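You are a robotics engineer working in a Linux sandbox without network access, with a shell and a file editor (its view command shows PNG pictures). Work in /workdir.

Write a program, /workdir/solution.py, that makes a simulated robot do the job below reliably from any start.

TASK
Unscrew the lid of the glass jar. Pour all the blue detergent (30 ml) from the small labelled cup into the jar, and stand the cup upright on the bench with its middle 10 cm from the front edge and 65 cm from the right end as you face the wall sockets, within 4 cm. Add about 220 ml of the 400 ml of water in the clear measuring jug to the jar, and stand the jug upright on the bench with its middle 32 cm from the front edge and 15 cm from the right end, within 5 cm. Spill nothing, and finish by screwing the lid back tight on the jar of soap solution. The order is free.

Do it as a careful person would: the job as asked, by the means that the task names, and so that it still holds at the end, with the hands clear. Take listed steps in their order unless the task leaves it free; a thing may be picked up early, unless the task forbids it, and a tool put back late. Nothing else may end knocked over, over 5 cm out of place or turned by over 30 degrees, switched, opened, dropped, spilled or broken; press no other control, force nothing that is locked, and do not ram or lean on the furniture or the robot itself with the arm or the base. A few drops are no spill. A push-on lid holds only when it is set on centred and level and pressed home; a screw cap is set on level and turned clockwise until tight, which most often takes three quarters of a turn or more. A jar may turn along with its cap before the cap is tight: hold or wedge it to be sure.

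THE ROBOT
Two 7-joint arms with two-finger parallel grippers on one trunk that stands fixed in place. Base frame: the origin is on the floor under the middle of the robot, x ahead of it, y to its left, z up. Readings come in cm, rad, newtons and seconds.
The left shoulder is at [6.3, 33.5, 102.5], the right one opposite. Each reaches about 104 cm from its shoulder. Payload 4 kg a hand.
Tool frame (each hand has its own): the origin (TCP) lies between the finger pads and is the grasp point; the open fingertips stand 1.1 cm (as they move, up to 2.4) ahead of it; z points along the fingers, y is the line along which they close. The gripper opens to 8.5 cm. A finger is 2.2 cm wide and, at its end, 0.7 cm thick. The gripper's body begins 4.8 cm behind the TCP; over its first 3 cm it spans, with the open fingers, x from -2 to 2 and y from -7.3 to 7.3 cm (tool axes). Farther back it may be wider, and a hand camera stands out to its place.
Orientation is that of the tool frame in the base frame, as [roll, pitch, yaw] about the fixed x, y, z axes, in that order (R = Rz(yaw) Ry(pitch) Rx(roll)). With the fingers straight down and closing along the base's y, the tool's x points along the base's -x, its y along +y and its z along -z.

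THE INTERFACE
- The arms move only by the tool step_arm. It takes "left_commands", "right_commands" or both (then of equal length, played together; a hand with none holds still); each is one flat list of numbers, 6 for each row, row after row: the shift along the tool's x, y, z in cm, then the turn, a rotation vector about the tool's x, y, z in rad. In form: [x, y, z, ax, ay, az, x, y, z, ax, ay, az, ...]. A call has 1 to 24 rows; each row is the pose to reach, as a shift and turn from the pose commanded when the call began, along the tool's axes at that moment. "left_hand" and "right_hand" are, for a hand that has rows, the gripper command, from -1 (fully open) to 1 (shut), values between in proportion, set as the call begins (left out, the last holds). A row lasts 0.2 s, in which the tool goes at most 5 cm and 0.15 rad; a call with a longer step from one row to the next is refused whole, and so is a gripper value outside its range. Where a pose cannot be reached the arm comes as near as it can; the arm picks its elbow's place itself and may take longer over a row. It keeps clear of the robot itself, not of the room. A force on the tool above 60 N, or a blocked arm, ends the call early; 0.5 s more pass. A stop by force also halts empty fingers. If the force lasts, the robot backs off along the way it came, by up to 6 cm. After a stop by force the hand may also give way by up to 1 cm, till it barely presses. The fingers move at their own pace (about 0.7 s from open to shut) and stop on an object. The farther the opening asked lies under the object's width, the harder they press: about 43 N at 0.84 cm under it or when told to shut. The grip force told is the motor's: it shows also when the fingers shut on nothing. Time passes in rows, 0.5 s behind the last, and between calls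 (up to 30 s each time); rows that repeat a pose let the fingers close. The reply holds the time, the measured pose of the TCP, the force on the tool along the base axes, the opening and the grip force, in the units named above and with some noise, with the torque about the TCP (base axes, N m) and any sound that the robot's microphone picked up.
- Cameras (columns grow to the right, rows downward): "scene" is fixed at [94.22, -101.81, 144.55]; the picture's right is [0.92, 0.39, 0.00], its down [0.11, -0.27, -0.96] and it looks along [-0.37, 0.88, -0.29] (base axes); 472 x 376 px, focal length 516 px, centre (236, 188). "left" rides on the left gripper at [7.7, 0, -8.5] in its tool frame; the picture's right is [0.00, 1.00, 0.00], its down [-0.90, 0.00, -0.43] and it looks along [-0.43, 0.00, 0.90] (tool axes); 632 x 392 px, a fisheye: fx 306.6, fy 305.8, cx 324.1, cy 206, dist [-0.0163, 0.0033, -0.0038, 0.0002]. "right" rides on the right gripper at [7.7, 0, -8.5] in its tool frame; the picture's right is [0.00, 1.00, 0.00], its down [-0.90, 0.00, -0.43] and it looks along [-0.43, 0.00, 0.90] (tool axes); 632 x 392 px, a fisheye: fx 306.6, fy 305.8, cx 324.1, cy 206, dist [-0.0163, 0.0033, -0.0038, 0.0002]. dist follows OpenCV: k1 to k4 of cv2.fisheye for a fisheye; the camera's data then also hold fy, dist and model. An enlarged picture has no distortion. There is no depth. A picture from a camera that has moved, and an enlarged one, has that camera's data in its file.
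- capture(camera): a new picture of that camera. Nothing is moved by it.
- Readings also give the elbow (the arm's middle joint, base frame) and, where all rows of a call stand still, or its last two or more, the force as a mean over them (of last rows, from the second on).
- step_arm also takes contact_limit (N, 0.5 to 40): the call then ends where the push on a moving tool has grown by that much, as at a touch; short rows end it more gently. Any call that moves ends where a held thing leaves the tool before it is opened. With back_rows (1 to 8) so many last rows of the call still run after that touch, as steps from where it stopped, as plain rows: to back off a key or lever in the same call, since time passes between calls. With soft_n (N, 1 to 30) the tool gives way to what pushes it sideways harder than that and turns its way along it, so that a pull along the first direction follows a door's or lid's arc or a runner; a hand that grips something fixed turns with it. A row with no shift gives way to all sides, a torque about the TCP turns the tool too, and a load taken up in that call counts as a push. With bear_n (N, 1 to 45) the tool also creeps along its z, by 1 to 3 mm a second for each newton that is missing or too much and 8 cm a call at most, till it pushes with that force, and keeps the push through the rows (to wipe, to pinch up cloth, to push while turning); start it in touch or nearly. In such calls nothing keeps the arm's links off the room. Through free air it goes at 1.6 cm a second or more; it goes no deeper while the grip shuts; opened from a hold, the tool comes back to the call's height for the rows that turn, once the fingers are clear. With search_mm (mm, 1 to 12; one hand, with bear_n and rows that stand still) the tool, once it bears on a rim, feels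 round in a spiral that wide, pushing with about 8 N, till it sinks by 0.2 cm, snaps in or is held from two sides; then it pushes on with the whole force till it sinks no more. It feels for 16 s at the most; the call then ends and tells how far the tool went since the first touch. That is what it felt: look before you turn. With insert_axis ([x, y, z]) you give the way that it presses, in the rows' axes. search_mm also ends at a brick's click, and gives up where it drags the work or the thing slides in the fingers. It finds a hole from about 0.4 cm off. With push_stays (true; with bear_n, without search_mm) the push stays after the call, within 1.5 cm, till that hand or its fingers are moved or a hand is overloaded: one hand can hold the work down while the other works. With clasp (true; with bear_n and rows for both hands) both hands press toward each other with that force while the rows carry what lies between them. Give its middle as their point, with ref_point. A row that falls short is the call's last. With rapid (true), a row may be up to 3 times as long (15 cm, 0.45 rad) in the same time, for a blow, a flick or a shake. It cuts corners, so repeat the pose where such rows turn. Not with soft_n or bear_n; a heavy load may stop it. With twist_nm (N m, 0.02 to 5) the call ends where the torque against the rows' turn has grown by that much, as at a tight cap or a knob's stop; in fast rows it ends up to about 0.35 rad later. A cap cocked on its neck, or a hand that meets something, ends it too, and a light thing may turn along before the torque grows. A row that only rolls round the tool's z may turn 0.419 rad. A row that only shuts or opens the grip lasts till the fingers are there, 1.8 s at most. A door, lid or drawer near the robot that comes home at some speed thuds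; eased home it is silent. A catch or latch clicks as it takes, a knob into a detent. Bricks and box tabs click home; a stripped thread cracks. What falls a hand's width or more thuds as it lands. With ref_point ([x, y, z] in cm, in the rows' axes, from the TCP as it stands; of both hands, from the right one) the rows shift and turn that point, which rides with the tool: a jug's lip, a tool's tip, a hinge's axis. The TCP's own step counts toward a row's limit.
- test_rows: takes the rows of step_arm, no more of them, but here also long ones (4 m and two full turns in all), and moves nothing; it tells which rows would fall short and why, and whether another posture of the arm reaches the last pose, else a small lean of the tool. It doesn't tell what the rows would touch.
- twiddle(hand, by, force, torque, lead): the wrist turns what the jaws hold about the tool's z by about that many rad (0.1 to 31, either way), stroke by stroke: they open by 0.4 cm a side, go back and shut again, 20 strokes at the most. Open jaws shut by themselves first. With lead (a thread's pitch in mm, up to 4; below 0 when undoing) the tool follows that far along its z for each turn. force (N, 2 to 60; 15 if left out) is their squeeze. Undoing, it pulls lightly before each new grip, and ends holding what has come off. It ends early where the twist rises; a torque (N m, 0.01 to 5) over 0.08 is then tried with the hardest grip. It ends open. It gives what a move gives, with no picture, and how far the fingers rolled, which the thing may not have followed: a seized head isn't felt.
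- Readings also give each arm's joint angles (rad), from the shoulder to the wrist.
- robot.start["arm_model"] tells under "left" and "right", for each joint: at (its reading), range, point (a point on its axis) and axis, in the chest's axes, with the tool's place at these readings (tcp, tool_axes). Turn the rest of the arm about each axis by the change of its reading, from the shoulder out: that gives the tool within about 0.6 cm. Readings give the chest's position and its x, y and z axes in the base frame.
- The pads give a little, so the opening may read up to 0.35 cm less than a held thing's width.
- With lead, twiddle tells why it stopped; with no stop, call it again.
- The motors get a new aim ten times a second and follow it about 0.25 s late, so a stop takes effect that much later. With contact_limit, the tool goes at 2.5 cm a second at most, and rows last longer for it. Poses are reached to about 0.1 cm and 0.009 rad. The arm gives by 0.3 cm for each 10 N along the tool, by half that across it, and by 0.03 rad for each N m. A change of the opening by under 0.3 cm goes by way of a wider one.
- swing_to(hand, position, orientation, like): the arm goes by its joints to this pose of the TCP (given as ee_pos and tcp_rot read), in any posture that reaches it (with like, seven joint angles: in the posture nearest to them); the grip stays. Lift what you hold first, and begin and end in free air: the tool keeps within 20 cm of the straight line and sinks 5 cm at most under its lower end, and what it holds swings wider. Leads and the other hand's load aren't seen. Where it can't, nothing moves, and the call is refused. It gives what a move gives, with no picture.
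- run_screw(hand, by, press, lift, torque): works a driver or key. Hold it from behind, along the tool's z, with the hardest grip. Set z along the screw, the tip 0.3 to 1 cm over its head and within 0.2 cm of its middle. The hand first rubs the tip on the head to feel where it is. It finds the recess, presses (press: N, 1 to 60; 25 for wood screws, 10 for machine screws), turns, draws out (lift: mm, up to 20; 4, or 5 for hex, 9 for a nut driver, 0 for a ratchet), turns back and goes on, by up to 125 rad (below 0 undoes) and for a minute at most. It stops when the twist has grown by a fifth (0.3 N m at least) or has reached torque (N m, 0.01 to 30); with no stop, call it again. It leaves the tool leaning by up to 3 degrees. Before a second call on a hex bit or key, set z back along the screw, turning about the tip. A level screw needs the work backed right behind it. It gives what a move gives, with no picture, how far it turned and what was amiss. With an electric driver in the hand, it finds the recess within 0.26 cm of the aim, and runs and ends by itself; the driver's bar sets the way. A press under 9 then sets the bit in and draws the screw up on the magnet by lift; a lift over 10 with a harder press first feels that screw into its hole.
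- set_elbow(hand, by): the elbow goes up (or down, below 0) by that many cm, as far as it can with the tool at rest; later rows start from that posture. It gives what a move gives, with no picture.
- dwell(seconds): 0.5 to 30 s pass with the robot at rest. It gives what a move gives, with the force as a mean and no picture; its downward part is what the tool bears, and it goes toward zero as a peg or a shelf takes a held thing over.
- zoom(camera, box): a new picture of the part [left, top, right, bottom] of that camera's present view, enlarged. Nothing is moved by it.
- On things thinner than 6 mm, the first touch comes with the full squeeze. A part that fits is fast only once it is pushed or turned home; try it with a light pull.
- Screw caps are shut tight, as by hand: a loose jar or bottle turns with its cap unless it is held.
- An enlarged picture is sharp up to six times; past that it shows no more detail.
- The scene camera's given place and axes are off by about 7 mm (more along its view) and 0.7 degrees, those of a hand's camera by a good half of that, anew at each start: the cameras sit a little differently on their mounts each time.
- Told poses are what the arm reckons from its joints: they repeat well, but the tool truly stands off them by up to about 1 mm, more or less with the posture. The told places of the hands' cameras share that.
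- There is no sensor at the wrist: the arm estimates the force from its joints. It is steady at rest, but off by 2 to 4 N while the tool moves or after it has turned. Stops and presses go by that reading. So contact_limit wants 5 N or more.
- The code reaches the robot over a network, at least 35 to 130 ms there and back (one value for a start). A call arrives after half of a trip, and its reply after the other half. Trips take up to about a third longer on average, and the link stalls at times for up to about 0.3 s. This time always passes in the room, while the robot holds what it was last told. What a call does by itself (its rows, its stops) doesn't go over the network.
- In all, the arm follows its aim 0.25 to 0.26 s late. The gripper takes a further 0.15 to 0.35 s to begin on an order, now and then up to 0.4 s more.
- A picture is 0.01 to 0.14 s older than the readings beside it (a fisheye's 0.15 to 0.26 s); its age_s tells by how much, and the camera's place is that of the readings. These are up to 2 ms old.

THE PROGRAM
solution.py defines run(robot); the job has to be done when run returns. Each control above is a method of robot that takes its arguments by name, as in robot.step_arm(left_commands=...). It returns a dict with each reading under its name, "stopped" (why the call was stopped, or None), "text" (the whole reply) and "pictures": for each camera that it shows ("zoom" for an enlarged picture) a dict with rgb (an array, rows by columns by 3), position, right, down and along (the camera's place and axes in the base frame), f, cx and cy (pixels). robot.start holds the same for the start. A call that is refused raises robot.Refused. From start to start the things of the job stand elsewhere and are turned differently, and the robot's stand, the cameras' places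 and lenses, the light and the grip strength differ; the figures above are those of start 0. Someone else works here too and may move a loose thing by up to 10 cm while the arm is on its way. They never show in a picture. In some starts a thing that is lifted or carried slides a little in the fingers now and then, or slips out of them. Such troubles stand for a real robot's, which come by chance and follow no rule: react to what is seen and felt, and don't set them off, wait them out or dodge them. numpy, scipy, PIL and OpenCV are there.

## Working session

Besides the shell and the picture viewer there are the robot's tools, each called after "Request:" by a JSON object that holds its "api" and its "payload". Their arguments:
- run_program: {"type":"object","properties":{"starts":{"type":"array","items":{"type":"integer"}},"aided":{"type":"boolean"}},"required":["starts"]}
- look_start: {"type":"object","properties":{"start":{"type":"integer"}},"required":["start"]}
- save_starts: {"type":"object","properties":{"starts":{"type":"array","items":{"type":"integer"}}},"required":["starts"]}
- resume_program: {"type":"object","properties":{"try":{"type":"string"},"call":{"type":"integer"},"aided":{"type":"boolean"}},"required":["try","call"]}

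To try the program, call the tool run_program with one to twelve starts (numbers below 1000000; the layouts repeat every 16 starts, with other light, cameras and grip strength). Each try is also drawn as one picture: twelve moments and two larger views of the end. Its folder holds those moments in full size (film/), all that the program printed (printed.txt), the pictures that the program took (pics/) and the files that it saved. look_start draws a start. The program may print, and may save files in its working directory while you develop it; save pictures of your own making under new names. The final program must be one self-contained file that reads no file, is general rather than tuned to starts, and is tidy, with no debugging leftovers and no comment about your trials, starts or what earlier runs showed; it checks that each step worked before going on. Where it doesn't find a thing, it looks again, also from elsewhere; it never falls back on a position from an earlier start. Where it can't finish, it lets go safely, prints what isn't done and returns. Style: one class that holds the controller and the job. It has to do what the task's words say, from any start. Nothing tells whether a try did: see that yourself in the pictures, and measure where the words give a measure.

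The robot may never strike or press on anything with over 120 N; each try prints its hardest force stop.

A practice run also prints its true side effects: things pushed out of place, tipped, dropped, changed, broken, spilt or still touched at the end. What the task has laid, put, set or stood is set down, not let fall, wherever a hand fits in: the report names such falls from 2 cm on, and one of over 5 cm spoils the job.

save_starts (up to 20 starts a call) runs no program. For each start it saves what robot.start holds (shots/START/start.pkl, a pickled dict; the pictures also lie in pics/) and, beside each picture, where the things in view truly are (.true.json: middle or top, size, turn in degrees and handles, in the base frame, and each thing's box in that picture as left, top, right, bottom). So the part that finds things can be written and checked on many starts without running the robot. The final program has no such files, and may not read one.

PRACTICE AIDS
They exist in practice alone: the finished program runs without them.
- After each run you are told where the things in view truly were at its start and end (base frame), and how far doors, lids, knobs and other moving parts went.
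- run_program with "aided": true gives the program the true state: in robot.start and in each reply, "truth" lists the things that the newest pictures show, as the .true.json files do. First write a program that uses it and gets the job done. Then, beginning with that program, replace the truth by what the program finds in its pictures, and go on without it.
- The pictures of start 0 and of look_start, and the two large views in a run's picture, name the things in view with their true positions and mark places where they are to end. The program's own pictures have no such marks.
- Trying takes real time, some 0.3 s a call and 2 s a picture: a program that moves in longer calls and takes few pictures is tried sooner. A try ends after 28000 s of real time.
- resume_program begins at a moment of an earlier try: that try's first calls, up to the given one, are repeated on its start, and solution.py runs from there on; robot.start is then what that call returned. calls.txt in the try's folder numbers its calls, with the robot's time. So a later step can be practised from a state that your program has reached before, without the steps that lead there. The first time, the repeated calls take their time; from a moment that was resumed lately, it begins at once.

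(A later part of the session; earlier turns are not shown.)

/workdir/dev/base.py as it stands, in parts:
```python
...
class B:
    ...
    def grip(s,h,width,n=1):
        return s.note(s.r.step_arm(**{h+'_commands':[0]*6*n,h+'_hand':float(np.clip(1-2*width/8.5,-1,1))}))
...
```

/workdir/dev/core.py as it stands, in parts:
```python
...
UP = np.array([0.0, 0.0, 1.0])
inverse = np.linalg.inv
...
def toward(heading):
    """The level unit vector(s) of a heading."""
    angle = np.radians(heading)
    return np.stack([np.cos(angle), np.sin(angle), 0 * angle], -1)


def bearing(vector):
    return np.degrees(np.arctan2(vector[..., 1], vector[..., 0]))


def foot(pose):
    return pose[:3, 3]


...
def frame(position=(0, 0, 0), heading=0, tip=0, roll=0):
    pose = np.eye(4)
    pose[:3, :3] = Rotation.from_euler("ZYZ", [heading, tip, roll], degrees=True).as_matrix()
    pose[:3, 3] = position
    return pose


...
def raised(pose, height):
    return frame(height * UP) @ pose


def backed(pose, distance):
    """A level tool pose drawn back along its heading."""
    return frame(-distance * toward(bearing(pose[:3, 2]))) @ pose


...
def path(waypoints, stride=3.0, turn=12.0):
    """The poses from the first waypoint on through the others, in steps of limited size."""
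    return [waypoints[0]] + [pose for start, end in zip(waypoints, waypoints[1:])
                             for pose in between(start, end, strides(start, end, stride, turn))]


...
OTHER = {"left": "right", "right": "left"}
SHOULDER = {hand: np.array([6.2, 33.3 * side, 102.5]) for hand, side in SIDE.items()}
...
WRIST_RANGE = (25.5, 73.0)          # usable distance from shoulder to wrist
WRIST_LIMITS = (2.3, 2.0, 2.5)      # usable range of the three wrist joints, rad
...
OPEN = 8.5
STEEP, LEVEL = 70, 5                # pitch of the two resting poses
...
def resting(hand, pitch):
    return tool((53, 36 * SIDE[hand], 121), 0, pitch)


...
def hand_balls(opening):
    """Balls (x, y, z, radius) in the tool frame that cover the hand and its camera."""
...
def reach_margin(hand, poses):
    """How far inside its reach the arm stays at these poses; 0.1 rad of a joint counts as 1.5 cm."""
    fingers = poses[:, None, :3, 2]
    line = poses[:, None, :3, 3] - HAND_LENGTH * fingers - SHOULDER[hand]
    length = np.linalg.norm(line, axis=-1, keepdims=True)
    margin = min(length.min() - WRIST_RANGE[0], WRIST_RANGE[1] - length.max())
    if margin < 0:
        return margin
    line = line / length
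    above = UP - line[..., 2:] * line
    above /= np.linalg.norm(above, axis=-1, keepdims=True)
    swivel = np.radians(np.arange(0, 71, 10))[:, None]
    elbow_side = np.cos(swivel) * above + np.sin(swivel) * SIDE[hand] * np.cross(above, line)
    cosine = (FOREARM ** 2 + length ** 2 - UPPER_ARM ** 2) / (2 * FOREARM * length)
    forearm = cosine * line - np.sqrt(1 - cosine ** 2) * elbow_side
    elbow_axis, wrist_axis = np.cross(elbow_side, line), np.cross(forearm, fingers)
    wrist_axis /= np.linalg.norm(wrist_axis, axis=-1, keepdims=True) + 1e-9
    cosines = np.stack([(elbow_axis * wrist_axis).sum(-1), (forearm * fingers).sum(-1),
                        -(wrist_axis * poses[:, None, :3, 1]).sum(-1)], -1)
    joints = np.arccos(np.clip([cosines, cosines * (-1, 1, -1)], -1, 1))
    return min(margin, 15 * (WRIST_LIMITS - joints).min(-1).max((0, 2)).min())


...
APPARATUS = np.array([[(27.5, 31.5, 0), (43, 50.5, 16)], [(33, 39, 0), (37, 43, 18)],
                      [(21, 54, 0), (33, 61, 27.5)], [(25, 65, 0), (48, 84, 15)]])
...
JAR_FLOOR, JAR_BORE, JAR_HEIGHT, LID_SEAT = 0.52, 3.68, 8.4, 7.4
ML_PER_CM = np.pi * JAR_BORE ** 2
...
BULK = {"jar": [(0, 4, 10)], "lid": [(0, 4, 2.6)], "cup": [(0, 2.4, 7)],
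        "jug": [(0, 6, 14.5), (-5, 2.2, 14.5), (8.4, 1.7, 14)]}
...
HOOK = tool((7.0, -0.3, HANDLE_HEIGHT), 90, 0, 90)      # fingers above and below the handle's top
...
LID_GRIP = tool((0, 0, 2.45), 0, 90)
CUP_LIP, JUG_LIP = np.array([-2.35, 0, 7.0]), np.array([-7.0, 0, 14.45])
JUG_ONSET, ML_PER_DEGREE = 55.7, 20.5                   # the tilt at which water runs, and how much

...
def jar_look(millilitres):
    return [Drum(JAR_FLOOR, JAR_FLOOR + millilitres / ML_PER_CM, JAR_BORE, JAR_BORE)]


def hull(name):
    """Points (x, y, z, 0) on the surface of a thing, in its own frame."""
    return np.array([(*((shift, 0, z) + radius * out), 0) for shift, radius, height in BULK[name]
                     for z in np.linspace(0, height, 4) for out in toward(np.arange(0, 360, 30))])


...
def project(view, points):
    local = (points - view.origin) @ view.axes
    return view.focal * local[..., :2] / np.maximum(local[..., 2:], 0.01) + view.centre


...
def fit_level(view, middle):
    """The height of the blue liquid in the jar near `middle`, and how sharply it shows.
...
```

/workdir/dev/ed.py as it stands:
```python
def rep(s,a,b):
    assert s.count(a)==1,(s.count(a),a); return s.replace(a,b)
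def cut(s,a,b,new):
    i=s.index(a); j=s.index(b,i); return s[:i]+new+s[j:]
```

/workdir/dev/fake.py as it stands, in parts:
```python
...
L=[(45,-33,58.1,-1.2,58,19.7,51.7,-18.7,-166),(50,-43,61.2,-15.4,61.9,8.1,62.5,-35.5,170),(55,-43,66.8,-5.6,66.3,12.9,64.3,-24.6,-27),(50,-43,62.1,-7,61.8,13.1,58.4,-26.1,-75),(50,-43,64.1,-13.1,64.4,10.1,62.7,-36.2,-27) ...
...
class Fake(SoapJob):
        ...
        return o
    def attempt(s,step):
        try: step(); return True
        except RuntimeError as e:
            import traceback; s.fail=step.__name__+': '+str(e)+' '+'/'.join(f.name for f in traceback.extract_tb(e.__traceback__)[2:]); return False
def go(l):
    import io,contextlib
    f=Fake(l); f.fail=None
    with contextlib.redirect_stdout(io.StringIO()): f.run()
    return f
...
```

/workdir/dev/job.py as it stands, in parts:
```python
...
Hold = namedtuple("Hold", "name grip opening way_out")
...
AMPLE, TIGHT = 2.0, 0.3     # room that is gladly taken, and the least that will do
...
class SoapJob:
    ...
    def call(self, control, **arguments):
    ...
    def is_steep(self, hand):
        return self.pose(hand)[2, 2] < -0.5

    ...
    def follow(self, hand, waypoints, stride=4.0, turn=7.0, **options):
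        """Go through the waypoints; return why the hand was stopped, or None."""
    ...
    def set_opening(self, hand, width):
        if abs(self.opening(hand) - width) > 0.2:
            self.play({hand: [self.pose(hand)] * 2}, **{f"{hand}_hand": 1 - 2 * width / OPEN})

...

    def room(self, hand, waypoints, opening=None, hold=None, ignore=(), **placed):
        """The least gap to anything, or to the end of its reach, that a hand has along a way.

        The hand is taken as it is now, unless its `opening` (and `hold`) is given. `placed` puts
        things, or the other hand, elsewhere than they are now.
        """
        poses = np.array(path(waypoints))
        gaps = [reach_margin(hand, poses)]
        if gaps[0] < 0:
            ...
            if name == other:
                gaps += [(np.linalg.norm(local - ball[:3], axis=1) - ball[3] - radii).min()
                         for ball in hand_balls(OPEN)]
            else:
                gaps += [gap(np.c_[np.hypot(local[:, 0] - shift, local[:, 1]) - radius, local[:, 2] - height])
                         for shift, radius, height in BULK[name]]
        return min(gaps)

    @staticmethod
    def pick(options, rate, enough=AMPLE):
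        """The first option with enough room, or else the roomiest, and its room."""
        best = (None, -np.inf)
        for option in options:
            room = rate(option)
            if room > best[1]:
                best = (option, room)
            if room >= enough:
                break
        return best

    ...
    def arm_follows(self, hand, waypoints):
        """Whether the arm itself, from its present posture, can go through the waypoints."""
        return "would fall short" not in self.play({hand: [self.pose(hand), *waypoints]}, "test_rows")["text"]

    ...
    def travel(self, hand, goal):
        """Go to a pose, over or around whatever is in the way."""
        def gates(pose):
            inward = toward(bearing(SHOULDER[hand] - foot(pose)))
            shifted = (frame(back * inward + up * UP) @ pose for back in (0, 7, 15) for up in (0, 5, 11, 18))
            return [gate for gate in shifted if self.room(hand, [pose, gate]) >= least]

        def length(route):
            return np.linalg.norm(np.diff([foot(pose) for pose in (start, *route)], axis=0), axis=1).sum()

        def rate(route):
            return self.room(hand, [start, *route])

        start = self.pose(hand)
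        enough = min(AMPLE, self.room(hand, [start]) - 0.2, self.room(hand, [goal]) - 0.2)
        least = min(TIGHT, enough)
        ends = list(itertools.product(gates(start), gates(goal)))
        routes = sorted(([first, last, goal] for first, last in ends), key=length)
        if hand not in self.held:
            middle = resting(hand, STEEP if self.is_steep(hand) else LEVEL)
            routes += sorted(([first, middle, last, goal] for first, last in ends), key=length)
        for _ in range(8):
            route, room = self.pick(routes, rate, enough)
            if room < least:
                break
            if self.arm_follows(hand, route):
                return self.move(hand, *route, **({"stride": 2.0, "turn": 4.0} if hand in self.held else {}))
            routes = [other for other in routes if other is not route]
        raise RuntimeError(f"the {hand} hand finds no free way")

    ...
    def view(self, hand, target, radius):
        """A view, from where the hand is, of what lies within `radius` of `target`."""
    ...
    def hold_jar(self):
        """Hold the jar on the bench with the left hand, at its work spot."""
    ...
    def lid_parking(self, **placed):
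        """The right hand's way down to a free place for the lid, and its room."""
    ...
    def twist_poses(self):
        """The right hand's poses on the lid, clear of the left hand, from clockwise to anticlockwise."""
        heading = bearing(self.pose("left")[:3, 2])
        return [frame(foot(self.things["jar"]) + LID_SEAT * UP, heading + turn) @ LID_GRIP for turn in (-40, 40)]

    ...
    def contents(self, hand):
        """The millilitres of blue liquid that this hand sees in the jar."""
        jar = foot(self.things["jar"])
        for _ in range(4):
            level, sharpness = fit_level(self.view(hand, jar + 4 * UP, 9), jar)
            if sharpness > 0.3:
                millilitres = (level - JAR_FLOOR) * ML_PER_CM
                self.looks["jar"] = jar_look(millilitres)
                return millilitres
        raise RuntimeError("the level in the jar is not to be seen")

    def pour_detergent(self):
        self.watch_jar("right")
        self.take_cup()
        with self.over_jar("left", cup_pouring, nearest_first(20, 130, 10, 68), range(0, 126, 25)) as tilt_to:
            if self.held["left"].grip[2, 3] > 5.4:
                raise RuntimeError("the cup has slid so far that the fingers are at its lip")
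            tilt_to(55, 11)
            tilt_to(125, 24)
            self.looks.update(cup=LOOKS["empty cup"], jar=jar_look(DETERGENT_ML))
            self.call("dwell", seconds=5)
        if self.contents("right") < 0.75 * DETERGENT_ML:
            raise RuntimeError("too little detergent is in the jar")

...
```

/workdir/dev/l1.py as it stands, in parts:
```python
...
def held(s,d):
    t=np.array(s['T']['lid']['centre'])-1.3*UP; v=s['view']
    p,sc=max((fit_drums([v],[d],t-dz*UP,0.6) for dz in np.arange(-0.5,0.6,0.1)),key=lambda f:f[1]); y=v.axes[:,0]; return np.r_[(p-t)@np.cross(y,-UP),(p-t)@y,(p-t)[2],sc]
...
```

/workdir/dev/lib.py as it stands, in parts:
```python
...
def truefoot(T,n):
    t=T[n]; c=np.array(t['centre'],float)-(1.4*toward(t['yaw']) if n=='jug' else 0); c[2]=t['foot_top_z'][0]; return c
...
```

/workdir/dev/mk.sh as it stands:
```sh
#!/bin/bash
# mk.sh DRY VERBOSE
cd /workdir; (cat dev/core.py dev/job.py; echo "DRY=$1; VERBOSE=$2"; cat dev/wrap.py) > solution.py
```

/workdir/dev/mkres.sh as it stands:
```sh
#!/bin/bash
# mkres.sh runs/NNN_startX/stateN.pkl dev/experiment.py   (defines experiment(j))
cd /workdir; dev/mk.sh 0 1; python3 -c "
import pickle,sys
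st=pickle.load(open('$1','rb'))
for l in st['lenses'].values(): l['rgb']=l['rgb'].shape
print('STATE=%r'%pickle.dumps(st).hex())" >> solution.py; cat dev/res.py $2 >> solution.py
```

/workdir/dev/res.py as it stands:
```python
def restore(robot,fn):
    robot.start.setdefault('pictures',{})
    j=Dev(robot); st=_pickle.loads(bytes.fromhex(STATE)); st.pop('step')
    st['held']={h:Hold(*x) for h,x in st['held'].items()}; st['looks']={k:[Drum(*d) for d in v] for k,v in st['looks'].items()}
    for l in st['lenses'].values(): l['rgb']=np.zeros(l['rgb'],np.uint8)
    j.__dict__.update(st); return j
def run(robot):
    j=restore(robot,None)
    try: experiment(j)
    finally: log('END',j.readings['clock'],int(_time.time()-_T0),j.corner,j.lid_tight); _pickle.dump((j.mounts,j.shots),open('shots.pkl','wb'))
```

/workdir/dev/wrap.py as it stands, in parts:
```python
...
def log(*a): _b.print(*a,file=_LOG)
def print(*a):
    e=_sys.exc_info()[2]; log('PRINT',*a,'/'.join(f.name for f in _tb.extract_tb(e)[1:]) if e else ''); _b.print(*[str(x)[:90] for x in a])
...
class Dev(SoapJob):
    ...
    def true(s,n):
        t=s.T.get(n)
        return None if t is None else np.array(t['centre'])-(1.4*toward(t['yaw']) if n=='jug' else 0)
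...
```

```bash
cd /workdir/dev; cat > t2.py <<'E'
from ed import *
c=open('core.py').read(); s=open('job.py').read()
c=rep(c,"55.7, 20.5 ","55.7, 19.5 ")
s=cut(s,'''        """The millilitres of blue liquid''','''    def pour_detergent''','''        """The millilitres of blue liquid that this hand sees in the jar, once it has settled."""
        jar, before = foot(self.things["jar"]), np.inf
        for _ in range(8):
            self.call("dwell", seconds=1.5)
            level, sharpness = fit_level(self.view(hand, jar + 4 * UP, 9), jar)
            if sharpness > 0.3 and abs(level - before) < 0.09:
                millilitres = (level - JAR_FLOOR) * ML_PER_CM
                self.looks["jar"] = jar_look(millilitres)
                return millilitres
            before = level
        raise RuntimeError("the level in the jar is not to be seen")

''')
open('core.py','w').write(c); open('job.py','w').write(s)
E
python3 t2.py; cat > mc.py <<'E'
"""Monte Carlo of the planner: python3 mc.py N noise bigmove"""
import sys,os
os.environ['OMP_NUM_THREADS']=os.environ['OPENBLAS_NUM_THREADS']='1'
from fake import *
from multiprocessing import Pool
from collections import Counter
N,noise,big=int(sys.argv[1]),float(sys.argv[2]),float(sys.argv[3])
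def layout(k):
    r=np.random.default_rng(k)
    while 1:
        l=np.array(L[k%16],float); l[:2]+=r.integers(-2,3,2)*.25; l[2:8]+=r.normal(0,noise,6); l[8]+=r.normal(0,2)
        if big:
            i=2*r.integers(1,4); l[i:i+2]+=r.uniform(3,big)*toward(r.uniform(0,360))[:2]
            p=l[i:i+2]-l[:2]; jug=l[6:8]-1.4*toward(l[8])[:2]; h=jug+8.4*toward(l[8])[:2]; d=np.linalg.norm
            if p[0]<6 or p[1]<6 or (p[0]>20 and p[1]>24) or (p[0]>17 and p[1]>50) or d(l[2:4]-l[4:6])<9 or d(l[2:4]-jug)<13 or d(l[2:4]-h)<8: continue
        return l
def one(k):
    l=layout(k); t=time.time(); f=go(l); return k,f.fail,time.time()-t,' '.join(f.log[-4:]),l
if __name__=='__main__':
    with Pool(os.cpu_count()) as p: R=p.map(one,range(N),1)
    F=[r for r in R if r[1]]; print(len(F),'of',N,'fail; slowest',max(r[2] for r in R))
    for why,n in Counter(r[1] for r in F).most_common():
        print(n,why)
        for r in [r for r in F if r[1]==why][:4]: l=r[4]; print('    ',r[0],r[0]%16,l[:2],(l[2:8].reshape(3,2)-l[:2]).round().ravel(),round(l[8]),r[3])
E
nproc; time python3 mc.py 320 0.2 0
```

```text
2
0 of 320 fail; slowest 4.465518951416016
real	5m8.898s
user	10m11.966s
sys	0m0.106s
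```

```bash
cd /workdir/dev; cat > t1.py <<'E'
from fake import *
f=Fake(L[8]); f.corner=np.array([49.75,-38.25,90]); f.things['jug']=frame((57.84,-21.56,90),-39.5); f.things['jar']=frame((61.53,-.23,90))
f.hold_jar(); print(f.log, foot(f.things['jar'])); f.things['jar']=frame((59.84,-.6,90)); way,room=f.lid_parking(); print(foot(way[0]),bearing(way[0][:3,0]),room)
t,l=f.twist_poses(); np.set_printoptions(precision=2)
f.held['right']=Hold('lid',LID_GRIP,OPEN,[]); f.W['right']=7.9; f.things['lid']=way[-1]@inverse(LID_GRIP)
for h in (4.8,5,5.2):
    f.P['right']=raised(l,h); g=raised(way[-1],3.5); print(h,f.room('right',[f.P['right']]),f.room('right',[g]),reach_margin('right',f.P['right'][None]),reach_margin('right',g[None]),[round(f.room('right',[raised(g,u)]),1) for u in (1.5,5,8,11,18)])
    try: f.travel('right',g); print('ok')
    except RuntimeError as e: print(e)
E
python3 t1.py
```

```text
['jar@-20/10'] [60.2 -1.2 90. ]
[ 67.2 -11.8  97.5] 7.016709298534876e-15 2.4044527658272754
4.8 -0.5018685394043922 2.4336995387787264 1.9685837111493356 3.795177191181253 [np.float64(2.5), np.float64(1.9), np.float64(0.6), np.float64(-0.8), np.float64(-4.4)]
ok
5 -0.48795253938033234 2.4336995387787264 1.8750247803206719 3.795177191181253 [np.float64(2.5), np.float64(1.9), np.float64(0.6), np.float64(-0.8), np.float64(-4.4)]
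ok
5.2 -0.47233545430643753 2.4336995387787264 1.781027106535717 3.795177191181253 [np.float64(2.5), np.float64(1.9), np.float64(0.6), np.float64(-0.8), np.float64(-4.4)]
ok
```

```bash
cd /workdir/dev; cat >> t1.py <<'E'
for h in range(0,14,2):
    p=raised(l,h); print(h,[(k,round(float(f.room('right',[p],ignore=(k,))),2)) for k in('left','jug','jar')],round(float(f.room('right',[p],7.9,ignore=('jar',))),2),round(float(f.room('right',[raised(t,h)],7.9,ignore=('jar',))),2))
E
python3 t1.py | tail -7
```

```text
0 [('left', -0.21), ('jug', -0.25), ('jar', -0.25)] 0.69 -0.08
2 [('left', -0.0), ('jug', -0.0), ('jar', 0.11)] 0.98 0.26
4 [('left', 1.4), ('jug', -0.5), ('jar', -0.5)] 1.13 0.5
6 [('left', 1.4), ('jug', -0.47), ('jar', -0.47)] 1.22 0.6
8 [('left', 0.42), ('jug', -0.07), ('jar', -0.07)] 0.42 0.42
10 [('left', -0.6), ('jug', -0.6), ('jar', -0.6)] -0.6 -0.6
12 [('left', -1.66), ('jug', -1.66), ('jar', -1.66)] -1.66 -1.66
```

```bash
cd /workdir/dev; cat > t2.py <<'E'
from ed import *
c=open('core.py').read(); s=open('job.py').read()
c=rep(c,"stays at these poses; 0.1","stays at each pose; 0.1")
c=rep(c,'''    margin = min(length.min() - WRIST_RANGE[0], WRIST_RANGE[1] - length.max())
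    if margin < 0:
        return margin
    line = line / length
''','''    margin = np.minimum(length - WRIST_RANGE[0], WRIST_RANGE[1] - length).ravel()
    line, length = line / length, length.clip(*WRIST_RANGE)
''')
c=rep(c,"    return min(margin, 15 * (WRIST_LIMITS - joints).min(-1).max((0, 2)).min())","    return np.minimum(margin, 15 * (WRIST_LIMITS - joints).min(-1).max((0, 2)))")
s=cut(s,"    def room(self, hand, waypoints","    @staticmethod\n    def pick",'''    def gaps(self, hand, poses, opening=None, hold=None, ignore=(), **placed):
        """At each pose, the least gap that a hand has to anything or to the end of its reach.

        The hand is taken as it is now, unless its `opening` (and `hold`) is given. `placed` puts
        things, or the other hand, elsewhere than they are now.
        """
        def outside(beyond):
            return np.linalg.norm(beyond.clip(0), axis=1) + beyond.max(1).clip(None, 0)

        if opening is None:
            opening, hold = self.opening(hand), self.held.get(hand)
        balls, other = hand_balls(opening), OTHER[hand]
        if hold:
            load = hull(hold.name)
            load[:, :3] = (load[:, :3] - foot(hold.grip)) @ hold.grip[:3, :3]
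            balls, ignore = np.vstack([balls, load]), (*ignore, hold.name)
        centres = (balls[:, :3] @ poses[:, :3, :3].swapaxes(1, 2) + poses[:, None, :3, 3]).reshape(-1, 3)
        distances = [outside(np.maximum(low - centres, centres - high)) for low, high in APPARATUS + self.corner]
        for name, pose in {**self.things, other: self.pose(other), **placed}.items():
            if name in ignore:
                continue
            local = (centres - foot(pose)) @ pose[:3, :3]
            if name == other:
                distances += [np.linalg.norm(local - ball[:3], axis=1) - ball[3] for ball in hand_balls(OPEN)]
            else:
                distances += [outside(np.c_[np.hypot(local[:, 0] - shift, local[:, 1]) - radius, local[:, 2] - height])
                              for shift, radius, height in BULK[name]]
        gaps = np.min(distances, 0).reshape(len(poses), -1) - balls[:, 3]
        return np.minimum(gaps.min(1), reach_margin(hand, poses))

    def room(self, hand, waypoints, *grasp, **setting):
        """The least gap along a way."""
        return self.gaps(hand, np.array(path(waypoints)), *grasp, **setting).min()

''')
s=cut(s,"        def gates(pose):","            if self.arm_follows(hand, route):",'''        def gates(pose):
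            inward = toward(bearing(SHOULDER[hand] - foot(pose)))
            shifted = (frame(back * inward + up * UP) @ pose for back in (0, 7, 15) for up in (0, 5, 11, 18))
            least = min(0, self.room(hand, [pose]) - 1)
            return [gate for gate in shifted if self.room(hand, [pose, gate]) > least]

        def length(route):
            return np.linalg.norm(np.diff([foot(pose) for pose in (start, *route)], axis=0), axis=1).sum()

        def rate(route):
            """The least gap on a route; close to a cramped start or goal, less will do."""
            poses = np.array(path([start, *route]))
            gaps = self.gaps(hand, poses)
            nearness = np.interp(np.linalg.norm(poses[:, None, :3, 3] - poses[[0, -1], :3, 3], axis=-1), (2, 9), (1, 0))
            return (gaps + (nearness * (AMPLE + TIGHT - gaps[[0, -1]]).clip(0)).max(1)).min()

        start = self.pose(hand)
        ends = list(itertools.product(gates(start), gates(goal)))
        routes = sorted(([first, last, goal] for first, last in ends), key=length)
        if hand not in self.held:
            middle = resting(hand, STEEP if self.is_steep(hand) else LEVEL)
            routes += sorted(([first, middle, last, goal] for first, last in ends), key=length)
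        for _ in range(8):
            route, room = self.pick(routes, rate)
            if room < TIGHT:
                break
''')
s=rep(s,'''    def pick(options, rate, enough=AMPLE):
        """The first option with enough room''','''    def pick(options, rate):
        """The first option with ample room''')
s=rep(s,"            if room >= enough:","            if room >= AMPLE:")
open('core.py','w').write(c); open('job.py','w').write(s)
f=open('fake.py').read()
f=rep(f,"    def attempt(s,step):",'''    def travel(s,h,g):
        s.trav=True; super().travel(h,g)
    def move(s,h,*w,**k):
        if getattr(s,'trav',0):
            s.trav=False; G=s.gaps(h,np.array(path([s.P[h],*w])))
            if G.min()<min(.5,G[0]-.3,G[-1]-.3) or G.min()<-.6:
                import traceback; s.log.append(f'!{h[0]}{G[0]:.1f},{G.min():.1f},{G[-1]:.1f}:'+'/'.join(f.name for f in traceback.extract_stack()[-6:-3]))
        super().move(h,*w,**k)
    def attempt(s,step):''')
open('fake.py','w').write(f)
E
python3 t2.py; python3 t1.py | grep -c ok; python3 fake.py | grep -oE '^[0-9]+ [0-9]+s|![^ ]+|[a-z_]+: .*' | tr '\n' ' '
```

```text
3
0 2s 1 1s 2 2s 3 1s 4 1s 5 4s 6 4s !r0.2,-0.6,2.8:unscrew/put_down/lower 7 2s !r0.2,-0.6,2.3:unscrew/put_down/lower 8 2s 9 2s 10 3s 11 1s 12 2s 13 1s 14 1s 15 2s !r0.2,-0.6,2.3:unscrew/put_down/lower 
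```

```bash
cd /workdir/dev; sed -i 's/for up in (0, 5, 11, 18))/for up in (0, 4, 8, 12, 18))/' job.py; python3 fake.py | grep -oE '^[0-9]+ [0-9]+s|![^ ]+|[a-z_]+: .*' | tr '\n' ' '; ./mk.sh 0 0; (python3 mc.py 320 0.2 10 > /tmp/mc1.txt 2>&1 &)
```

```text
0 2s 1 2s 2 2s 3 2s 4 2s 5 5s 6 5s !r0.2,-0.2,2.8:unscrew/put_down/lower 7 3s !r0.2,-0.3,2.3:unscrew/put_down/lower 8 2s 9 2s 10 4s !r0.2,-0.2,2.4:unscrew/put_down/lower 11 2s 12 3s 13 2s 14 2s 15 2s !r0.2,-0.3,2.3:unscrew/put_down/lower 
```

Request:
{"api": "run_program", "payload": {"starts": [152,161,165,170]}}

```text
start 152: the program ran to its end; ended at 446 s after 293 calls; force stops 0; side effects: none; picture: runs/027_start152/film.png
truly, at the start (base frame, cm): coin jar middle [61.5, 0.0, 94.2], turned -123.0 degrees; detergent cup middle [59.5, 16.9, 93.5], turned -99.0 degrees; measuring jug middle [58.9, -20.1, 97.2], turned 31.0 degrees; lid middle [61.5, 0.0, 98.7], turned -123.0 degrees; spray bottle trigger middle [73.3, 19.5, 112.5], turned to -0.0 degrees (shut 0.0, open 20.0)
truly, at the end (base frame, cm): coin jar middle [61.4, -0.1, 94.2], turned -124.0 degrees; detergent cup middle [59.9, 26.6, 93.5], turned -101.0 degrees; measuring jug middle [82.2, -24.5, 97.2], turned -80.0 degrees; spray bottle trigger middle [73.3, 19.5, 112.5], turned to -0.0 degrees (shut 0.0, open 20.0); sponge middle [62.1, 50.0, 91.6]; test stand run key middle [76.7, 38.1, 94.3], slid to -0.0 (shut 0.0, open 0.3); test stand speed knob middle [76.2, 31.5, 93.9], turned to 0.0 degrees (shut 0.0, open 270.0); spray bottle middle [77.0, 19.5, 103.5], turned 0.0 degrees; test flywheel middle [85.0, 39.0, 100.0], turned to -0.0 degrees (shut 0.0, open 360.0); kitchen scale tare button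 middle [58.4, 65.5, 91.9], slid to -0.0 (shut 0.0, open 0.2); motor test stand middle [85.0, 39.0, 94.2], turned -90.0 degrees; lid middle [61.4, -0.1, 98.7], turned -96.0 degrees
truly, parts that move: spray bottle trigger turns from 0 (shut) to 20 (open) degrees: -0 at the start, -0 to -0 on the way, -0 at the end; test stand speed knob turns from 0 (shut) to 270 (open) degrees: 0 at the start, 0 to 0 on the way, 0 at the end; bath start key slides from 0 (shut) to 3 (open) mm: -0 at the start, -0 to -0 on the way, -0 at the end; test stand run key slides from 0 (shut) to 3 (open) mm: -0 at the start, -0 to -0 on the way, -0 at the end; test flywheel turns from 0 (shut) to 360 (open) degrees: -0 at the start, -0 to -0 on the way, -0 at the end; right side bench drawer slides from 0 (shut) to 415 (open) mm: 0 at the start, 0 to 0 on the way, 0 at the end; kitchen scale tare button slides from 0 (shut) to 2 (open) mm: -0 at the start, -0 to -0 on the way, -0 at the end
Done, with 216 ml of water in the jar.

start 161: the program ran to its end; ended at 611 s after 366 calls; force stops 0; side effects: none; picture: runs/027_start161/film.png
truly, at the start (base frame, cm): coin jar middle [61.2, -15.4, 94.2], turned 0.0 degrees; detergent cup middle [61.9, 8.1, 93.5], turned -169.0 degrees; measuring jug middle [62.5, -35.5, 97.2], turned 170.0 degrees; spray bottle trigger middle [73.3, 14.5, 112.5], turned to -0.0 degrees (shut 0.0, open 20.0); lid middle [61.2, -15.4, 98.7], turned 0.0 degrees
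truly, at the end (base frame, cm): coin jar middle [61.1, -15.5, 94.2], turned -1.0 degrees; detergent cup middle [60.0, 21.8, 93.5], turned -170.0 degrees; measuring jug middle [82.3, -29.7, 97.2], turned -77.0 degrees; spray bottle trigger middle [73.3, 14.5, 112.5], turned to -0.0 degrees (shut 0.0, open 20.0); lid middle [61.1, -15.5, 98.7], turned -8.0 degrees; sponge middle [62.1, 45.0, 91.6]; test stand run key middle [76.7, 33.1, 94.3], slid to -0.0 (shut 0.0, open 0.3); test stand speed knob middle [76.2, 26.5, 93.9], turned to 0.0 degrees (shut 0.0, open 270.0); kitchen scale tare button middle [58.4, 60.5, 91.9], slid to -0.0 (shut 0.0, open 0.2); test flywheel middle [85.0, 34.0, 100.0], turned to -0.0 degrees (shut 0.0, open 360.0); spray bottle middle [77.0, 14.5, 103.5], turned 0.0 degrees; motor test stand middle [85.0, 34.0, 94.2], turned -90.0 degrees; kitchen scale middle [67.0, 66.0, 90.9], turned -90.0 degrees
truly, parts that move: spray bottle trigger turns from 0 (shut) to 20 (open) degrees: -0 at the start, -0 to -0 on the way, -0 at the end; test stand speed knob turns from 0 (shut) to 270 (open) degrees: 0 at the start, 0 to 0 on the way, 0 at the end; bath start key slides from 0 (shut) to 3 (open) mm: -0 at the start, -0 to -0 on the way, -0 at the end; test flywheel turns from 0 (shut) to 360 (open) degrees: -0 at the start, -0 to -0 on the way, -0 at the end; test stand run key slides from 0 (shut) to 3 (open) mm: -0 at the start, -0 to -0 on the way, -0 at the end; right side bench drawer slides from 0 (shut) to 415 (open) mm: 0 at the start, 0 to 0 on the way, 0 at the end; kitchen scale tare button slides from 0 (shut) to 2 (open) mm: -0 at the start, -0 to -0 on the way, -0 at the end
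Setback: the jug does not sit in the right hand as it should
Done, with 218 ml of water in the jar.

start 165: the program ran to its end; ended at 526 s after 367 calls; force stops 0; side effects: none; picture: runs/027_start165/film.png
truly, at the start (base frame, cm): coin jar middle [65.2, -2.1, 94.2], turned 11.0 degrees; detergent cup middle [66.4, 23.7, 93.5], turned -80.0 degrees; measuring jug middle [67.1, -18.4, 97.2], turned -98.0 degrees; lid middle [65.2, -2.1, 98.7], turned 11.0 degrees
truly, at the end (base frame, cm): coin jar middle [65.5, -1.9, 94.2], turned 12.0 degrees; detergent cup middle [64.4, 32.0, 93.5], turned -97.0 degrees; measuring jug middle [86.8, -19.3, 97.2], turned -81.0 degrees; spray bottle trigger middle [78.3, 24.5, 112.5], turned to -0.0 degrees (shut 0.0, open 20.0); sponge middle [67.1, 55.0, 91.6]; spray bottle middle [82.0, 24.5, 103.5], turned 0.0 degrees; test stand speed knob middle [81.2, 36.5, 93.9], turned to 0.0 degrees (shut 0.0, open 270.0); lid middle [65.5, -1.8, 98.8], turned -27.0 degrees
truly, parts that move: spray bottle trigger turns from 0 (shut) to 20 (open) degrees: -0 at the start, -0 to -0 on the way, -0 at the end; test stand speed knob turns from 0 (shut) to 270 (open) degrees: 0 at the start, 0 to 0 on the way, 0 at the end; test stand run key slides from 0 (shut) to 3 (open) mm: -0 at the start, -0 to -0 on the way, -0 at the end; bath start key slides from 0 (shut) to 3 (open) mm: -0 at the start, -0 to -0 on the way, -0 at the end; test flywheel turns from 0 (shut) to 360 (open) degrees: -0 at the start, -0 to -0 on the way, -0 at the end; right side bench drawer slides from 0 (shut) to 415 (open) mm: 0 at the start, 0 to 0 on the way, 0 at the end; kitchen scale tare button slides from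 0 (shut) to 2 (open) mm: -0 at the start, -0 to -0 on the way, -0 at the end
Setback: the handle's top does not sit in the right hand as it should
Done, with 218 ml of water in the jar.

start 170: the program ran to its end; ended at 736 s after 518 calls; force stops 0; side effects: coin jar was pushed out of place; picture: runs/027_start170/film.png
truly, at the start (base frame, cm): coin jar middle [62.8, 6.0, 94.2], turned -134.0 degrees; detergent cup middle [61.0, 21.2, 93.5], turned 141.0 degrees; measuring jug middle [62.4, -27.4, 97.2], turned 177.0 degrees; lid middle [62.8, 6.0, 98.7], turned -134.0 degrees; spray bottle trigger middle [73.3, 24.5, 112.5], turned to -0.0 degrees (shut 0.0, open 20.0)
truly, at the end (base frame, cm): coin jar middle [58.0, 2.7, 94.2], turned -132.0 degrees; detergent cup middle [60.2, 32.7, 93.5], turned 131.0 degrees; measuring jug middle [56.8, -20.9, 97.2], turned -56.0 degrees; spray bottle trigger middle [73.3, 24.5, 112.5], turned to -0.0 degrees (shut 0.0, open 20.0); spray bottle middle [77.0, 24.5, 103.5], turned 0.0 degrees; test stand speed knob middle [76.2, 36.5, 93.9], turned to 0.0 degrees (shut 0.0, open 270.0); sponge middle [62.1, 55.0, 91.6]; test stand run key middle [76.7, 43.1, 94.3], slid to -0.0 (shut 0.0, open 0.3); test flywheel middle [85.0, 44.0, 100.0], turned to -0.0 degrees (shut 0.0, open 360.0); motor test stand middle [85.0, 44.0, 94.2], turned -90.0 degrees; lid middle [66.3, -7.4, 91.3], turned -83.0 degrees
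truly, parts that move: spray bottle trigger turns from 0 (shut) to 20 (open) degrees: -0 at the start, -0 to -0 on the way, -0 at the end; test stand speed knob turns from 0 (shut) to 270 (open) degrees: 0 at the start, 0 to 0 on the way, 0 at the end; bath start key slides from 0 (shut) to 3 (open) mm: -0 at the start, -0 to -0 on the way, -0 at the end; test flywheel turns from 0 (shut) to 360 (open) degrees: -0 at the start, -0 to -0 on the way, -0 at the end; test stand run key slides from 0 (shut) to 3 (open) mm: -0 at the start, -0 to -0 on the way, -0 at the end; right side bench drawer slides from 0 (shut) to 415 (open) mm: 0 at the start, 0 to 0 on the way, 0 at the end; kitchen scale tare button slides from 0 (shut) to 2 (open) mm: -0 at the start, -0 to -0 on the way, -0 at the end
Setback: the handle's top does not sit in the right hand as it should
Setback: the handle's top does not sit in the right hand as it should
Setback: the handle's top does not sit in the right hand as it should
Setback: the handle's top does not sit in the right hand as it should
Setback: the right hand did not arrive: stopped in row 1 (right hand): the held thing left the tool
Setback: the handle's top does not sit in the right hand as it should
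Not done: pouring the water, standing the jug in its place, shutting the jar, the last check
```

```bash
cd /workdir; cat /tmp/mc1.txt | cut -c1-220; for s in 161 165 170; do echo == $s; awk '/STEP pour_water/{f=1} /STEP shut/{f=0} f' runs/027_start$s/log.txt | grep -E "jug|grip|PRINT|STOP|tilt|heard" | sed 's/  */ /g' | cut -c1-150 | head -40; done; grep -h " grip " runs/027_start170/log.txt | head -4
```

```text
2 of 320 fail; slowest 22.20435929298401
2 open_jar: no room turn the jug arrange_jug/reach_for/plan/choose
     53 5 [ 54.8 -33.5] [10. 32. 12. 57. 16. 13.] -91 (turn the jug  0.2)
     87 7 [ 55.2 -38. ] [14. 35. 11. 57. 14. 18.] -88 (turn the jug  0.3)
== 161
166 find jug right [ 57.6 -35.87] [0.78] (array([-67.5 , 0.29]), None)
175 there jug right 0.78
178 there jug right 0.55
182 grip top 1.04 37.2 [-0.5 0.72 0.27 2.26 1.07 -1.64 -1.81]
PRINT Setback: the jug does not sit in the right hand as it should pour_water/take_jug/lift/check_grip
206 find jug right [ 58.25 -35.56] [0.77] (array([-73.5 , 0.34]), None)
232 find jug right [ 58.26 -35.59] [0.77] (array([-72.5 , 0.37]), None)
236 SWING pour_water/take_jug/reach_for/rest
242 there jug right 0.78
245 there jug right 0.54
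249 grip top 1.08 35.9 [ 1.79 -0.98 2.22 2.34 0.93 -0.93 -1.21]
256 tilt 50.7 water 1 1.08 [-0.6, -1.3, -5.2] None
257 tilt 61.9 water 1 1.08 [-0.8, -1.1, -4.1] None
258 tilt 53.9 water 1 1.08 [-1.0, -0.8, -4.3] None
265 tilt 64.5 water 127 1.08 [-0.2, -0.7, -2.5] None
266 tilt 56.5 water 127 1.08 [-0.7, 0.8, -1.7] None
273 tilt 66.4 water 184 1.04 [1.0, -2.2, -2.6] None
274 tilt 58.4 water 184 1.04 [0.3, 1.3, -1.9] None
281 tilt 66.9 water 210 1.04 [-0.2, -2.6, -3.0] None
282 tilt 58.9 water 210 1.04 [0.2, 1.1, -2.0] None
289 STEP stand_jug t 466.8 real 1035
298 SWING stand_jug/stand/find/aim_camera/rest
303 find jug right [ 81.85 -28.54] [0.73] (array([-77. , 0.47]), None)
== 165
170 find jug right [ 73.88 -22.4 ] [0.77] (array([-114.5 , 0.29]), None)
179 there jug right 0.73
182 there jug right 0.52
186 grip top 1.65 20.6 [ 0.1 0.84 -0.49 2. -0.79 -1.6 -1.07]
PRINT Setback: the handle's top does not sit in the right hand as it should pour_water/take_jug/close_on/close_on/check_grip
205 find jug right [ 73.95 -22.45] [0.78] (array([-114.5 , 0.25]), None)
231 find jug right [ 73.96 -22.44] [0.78] (array([-114. , 0.24]), None)
240 there jug right 0.73
243 there jug right 0.54
247 grip top 1.05 21.4 [ 0.07 0.85 -0.52 2. -0.76 -1.61 -1.06]
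254 tilt 50.7 water -1 1.05 [2.4, 0.4, -4.5] None
255 tilt 61.9 water -1 1.05 [1.1, 0.0, -5.1] None
256 tilt 53.9 water -1 1.05 [0.6, 1.4, -4.2] None
263 tilt 64.8 water 116 1.05 [1.7, -0.8, -4.5] None
264 tilt 56.8 water 116 1.05 [0.9, 1.1, -4.2] None
271 tilt 67.0 water 177 1.05 [1.5, -0.4, -3.8] None
272 tilt 59.0 water 177 1.05 [0.9, 0.8, -3.4] None
279 STEP stand_jug t 399.4 real 855
292 find jug right [ 86.57 -17.59] [0.76] (array([-81. , 0.15]), None)
== 170
167 find jug right [ 57.65 -18.25] [0.8] (array([-41. , 0.42]), None)
176 there jug right 0.76
179 there jug right 0.42
183 grip top 1.63 39.3 [ 1.97 -1.51 1.64 2.09 0.97 -0.11 -0.99]
PRINT Setback: the handle's top does not sit in the right hand as it should pour_water/take_jug/close_on/close_on/check_grip
205 find jug right [ 56.62 -17.58] [0.8] (array([-41.5, 0.4]), None)
231 find jug right [ 56.65 -17.55] [0.8] (array([-41.5 , 0.46]), None)
240 there jug right 0.75
243 there jug right 0.4
247 grip top 1.63 39.1 [ 2.06 -1.11 2.06 2.13 1.33 -0.65 -1.52]
PRINT Setback: the handle's top does not sit in the right hand as it should pour_water/take_jug/close_on/close_on/check_grip
266 find jug right [ 56.02 -18.66] [0.8] (array([-58. , 0.4]), None)
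292 find jug right [ 56.01 -18.65] [0.8] (array([-58.5 , 0.36]), None)
302 there jug right 0.65
304 grip handle 2.21 40.0 [ 0.54 0.69 0.88 1.1 -0.51 1.56 -0.8 ]
312 find jug right [ 56.1 -18.6] [0.8] (array([-40.5 , 0.45]), None)
321 there jug right 0.74
324 there jug right 0.38
328 grip top 1.63 38.9 [-0.19 0.75 0.27 2.1 1.2 -1.65 -1.92]
PRINT Setback: the handle's top does not sit in the right hand as it should pour_water/take_jug/close_on/close_on/check_grip
347 find jug right [ 55.93 -19.27] [0.81] (array([-51.5 , 0.42]), None)
373 find jug right [ 55.94 -19.26] [0.81] (array([-51.5 , 0.42]), None)
377 SWING pour_water/take_jug/reach_for/rest
383 there jug right 0.76
386 there jug right 0.47
390 grip top 1.68 38.8 [ 2.02 -1.09 2.07 2.31 0.94 -0.76 -1.15]
PRINT Setback: the handle's top does not sit in the right hand as it should pour_water/take_jug/close_on/close_on/check_grip
410 find jug right [ 56.15 -19.03] [0.8] (array([-48.5 , 0.39]), None)
436 find jug right [ 56.14 -19.04] [0.8] (array([-48.5 , 0.42]), None)
445 there jug right 0.75
448 there jug right 0.45
451 STOP stopped in row 1 (right hand): the held thing left the tool; the commanded pose is now the measured one pour_water/take_jug
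PRINT Setback: the right hand did not arrive: stopped in row 1 (right hand): the held thing left the tool; the commanded pose is now the measured one 
470 find jug right [ 56.17 -18.95] [0.8] (array([-47. , 0.4]), None)
496 find jug right [ 56.18 -18.94] [0.8] (array([-47. , 0.44]), None)
505 there jug right 0.76
508 there jug right 0.42
512 grip top 1.63 39.8 [ 1.93 -1.37 1.77 2.23 0.8 -0.38 -0.87]
PRINT Setback: the handle's top does not sit in the right hand as it should pour_water/take_jug/close_on/close_on/check_grip
PRINT Not done: pouring the water, standing the jug in its place, shutting the jar, the last check 
48   grip handle 2.21 40.0 [ 0.69  0.59  1.03  1.33 -0.5   1.49  0.24]
70   grip jar 7.92 39.0 [ 0.19  0.98 -0.69  2.19 -0.48 -1.57  0.54]
84   grip lid 7.92 39.8 [ 0.86  0.92  0.87  0.72 -0.66  1.68 -1.2 ]
115   grip cup 4.6 38.9 [ 0.2   0.83  0.6   2.27  0.94 -1.58 -0.37]
```

```bash
cd /workdir/dev; cat > t1.py <<'E'
exec(open('lib.py').read())
ims=[]
def side(s,J,y):
    xs=np.arange(3.5,11.5,.02); zs=np.arange(16,7,-.02)
    P=np.stack(np.broadcast_arrays(xs[None],y,zs[:,None]),-1)@J[:3,:3].T+foot(J)
    im=cv2.remap(np.array(s['pic']['rgb'],np.uint8),project(s['view'],P).astype(np.float32),None,cv2.INTER_CUBIC)
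    im=cv2.normalize(im,None,-60,300,cv2.NORM_MINMAX)
    for z in range(8,16): r=int((16-z)/.02); im[r,::6]=(255,0,0); cv2.putText(im,str(z),(2,r),0,.5,(255,0,0))
    for x in range(4,12): c=int((x-3.5)/.02); im[::6,c]=(255,0,0); cv2.putText(im,str(x),(c,14),0,.5,(255,0,0))
    return im
for run in('024_start147','024_start157','023_start140'):
    S=load(run); n=[n for n,s in S.items() if 'take_jug/reach_for/sighting' in s['where']][0]; s=S[n]
    ims.append(side(s,frame(truefoot(s['T'],'jug'),s['T']['jug']['yaw']),-1.1))
    n=[n for n,s in S.items() if 'take_jug/reach_for/sighting' in s['where']][1]; s=S[n]
    ims.append(side(s,frame(truefoot(s['T'],'jug'),s['T']['jug']['yaw']),-1.1))
S=load('027_start170')
ims+= [side(S[n],frame((57.65,-18.25,90),-41),-1.1) for n in (176,179)]
cv2.imwrite('m.png',np.vstack([np.hstack(ims[::2]),np.hstack(ims[1::2])])[...,::-1])
E
python3 t1.py
```

```text
(no output)
```

View /workdir/dev/m.png

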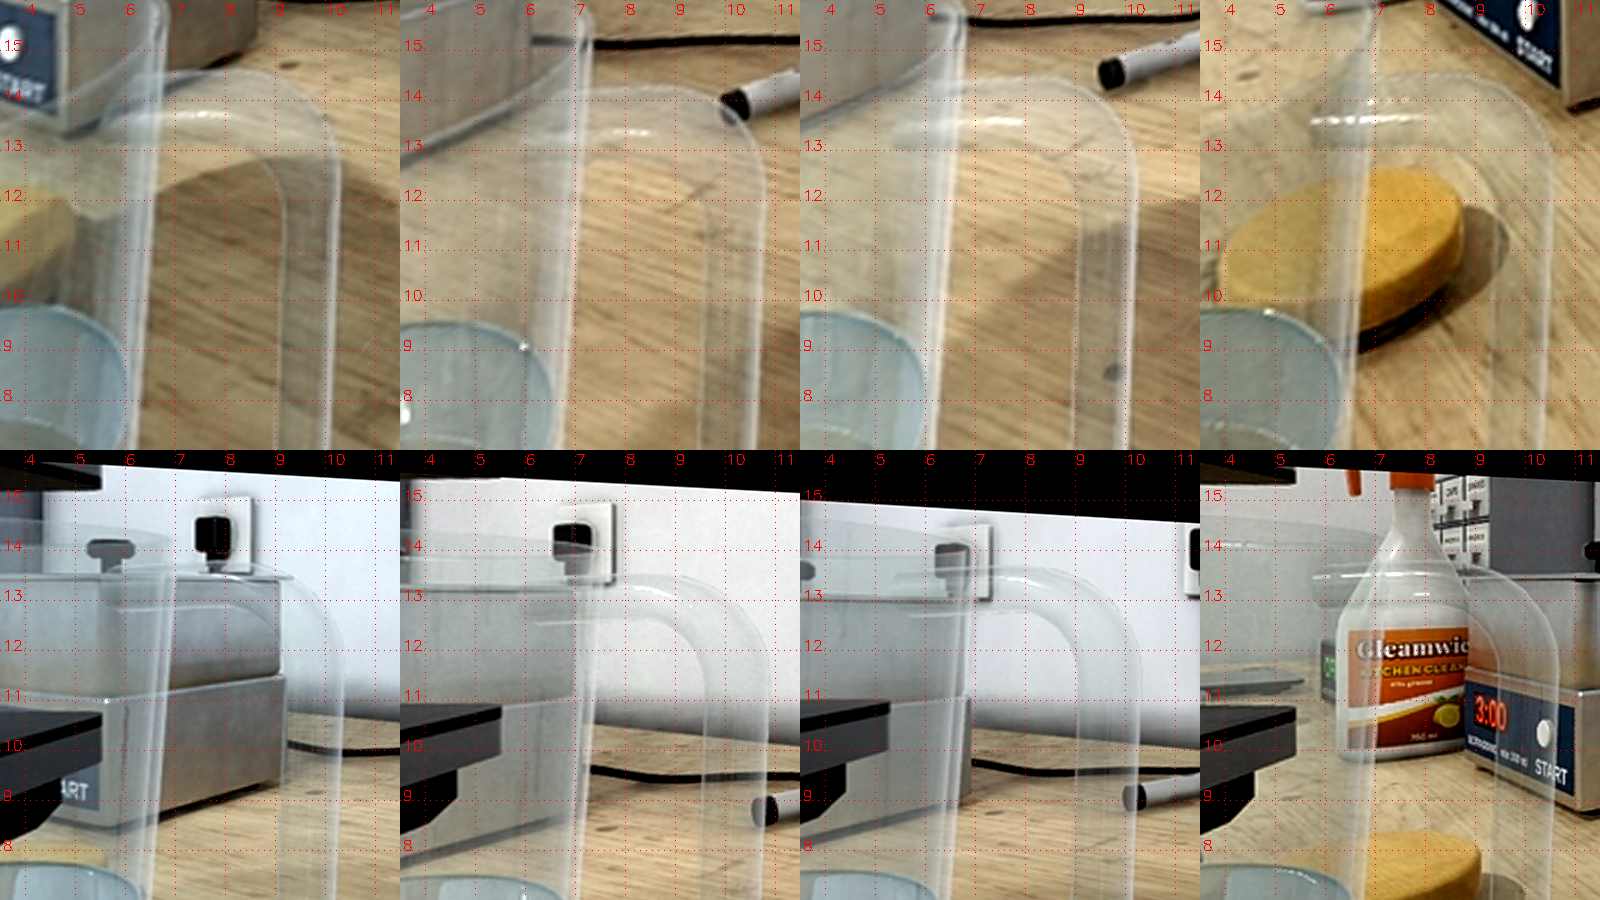

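```bash
cd /workdir; sed -n 182,196p runs/027_start161/calls.txt | cut -c1-130 | tr '\n' ';'; ls runs/027_start170/state*; cat > dev/x3.py <<'E'
def experiment(j):
    h='right'
    def J():
        t=j.T['jug']; p=j.true('jug'); p[2]=90; return frame(p,t['yaw'])
    def at(jug,r,z): return jug@frame((r-7,0,z-13.2))@HOOK
    def st(): 
        t=j.T['jug']; return f"w{j.opening(h):.2f} t{t['tilt']} y{t['yaw']:.0f} r{(inverse(J())@j.pose(h))[0,3]:.2f}"
    home=J(); log('home',foot(home),j.T['jug']['yaw'])
    for seq,es in (('A',(0,.3,-.3)),('C',(0,.3,.55,-.3,-.55))):
        for e in es:
            try:
                jug=J()@frame((-e,0,0)); out=[]
                j.set_opening(h,3.2); j.move(h,backed(at(jug,7.35,13.2),6)); j.move(h,at(jug,7.35,13.2),stride=1); out.append(st())
                if seq=='A':
                    j.set_opening(h,1.7); out.append(st()); j.follow(h,[at(jug,7,13.2)])
                else:
                    j.follow(h,[at(jug,7.75,12.9)],stride=.3); j.set_opening(h,2.0); out.append(st()); j.follow(h,[at(jug,7.1,12.9),at(jug,6.75,13.2)],stride=.3)
                out.append(st()); j.set_opening(h,0); out.append(st()); p=j.pose(h)
                j.follow(h,[raised(p,1.5)],stride=1); out.append(st()); j.follow(h,[raised(at(home,7.05,13.2),1.5),at(home,7.05,13.2)],stride=.5)
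                j.set_opening(h,3.2); j.move(h,at(home,7.35,13.2),backed(at(home,7.35,13.2),6),stride=1.5)
                log('RES',seq,e,' | '.join(out))
            except RuntimeError as x: log('RES',seq,e,x,out)
E
dev/mkres.sh $(ls -t runs/027_start170/state*.pkl | sort -V | tail -1) dev/x3.py
```

```text
182 293.6 s step_arm;183 295.2 s step_arm;184 295.5 s test_rows;185 297.5 s step_arm;186 300.6 s step_arm;187 302.6 s step_arm;188 306.0 s step_arm;189 306.2 s test_rows;190 310.0 s step_arm;191 310.2 s test_rows;192 313.7 s step_arm;193 320.9 s swing_to;194 323.9 s step_arm;195 324.1 s test_rows;196 326.3 s step_arm;runs/027_start170/state0.pkl
runs/027_start170/state133.pkl
runs/027_start170/state148.pkl
runs/027_start170/state30.pkl
runs/027_start170/state96.pkl
```

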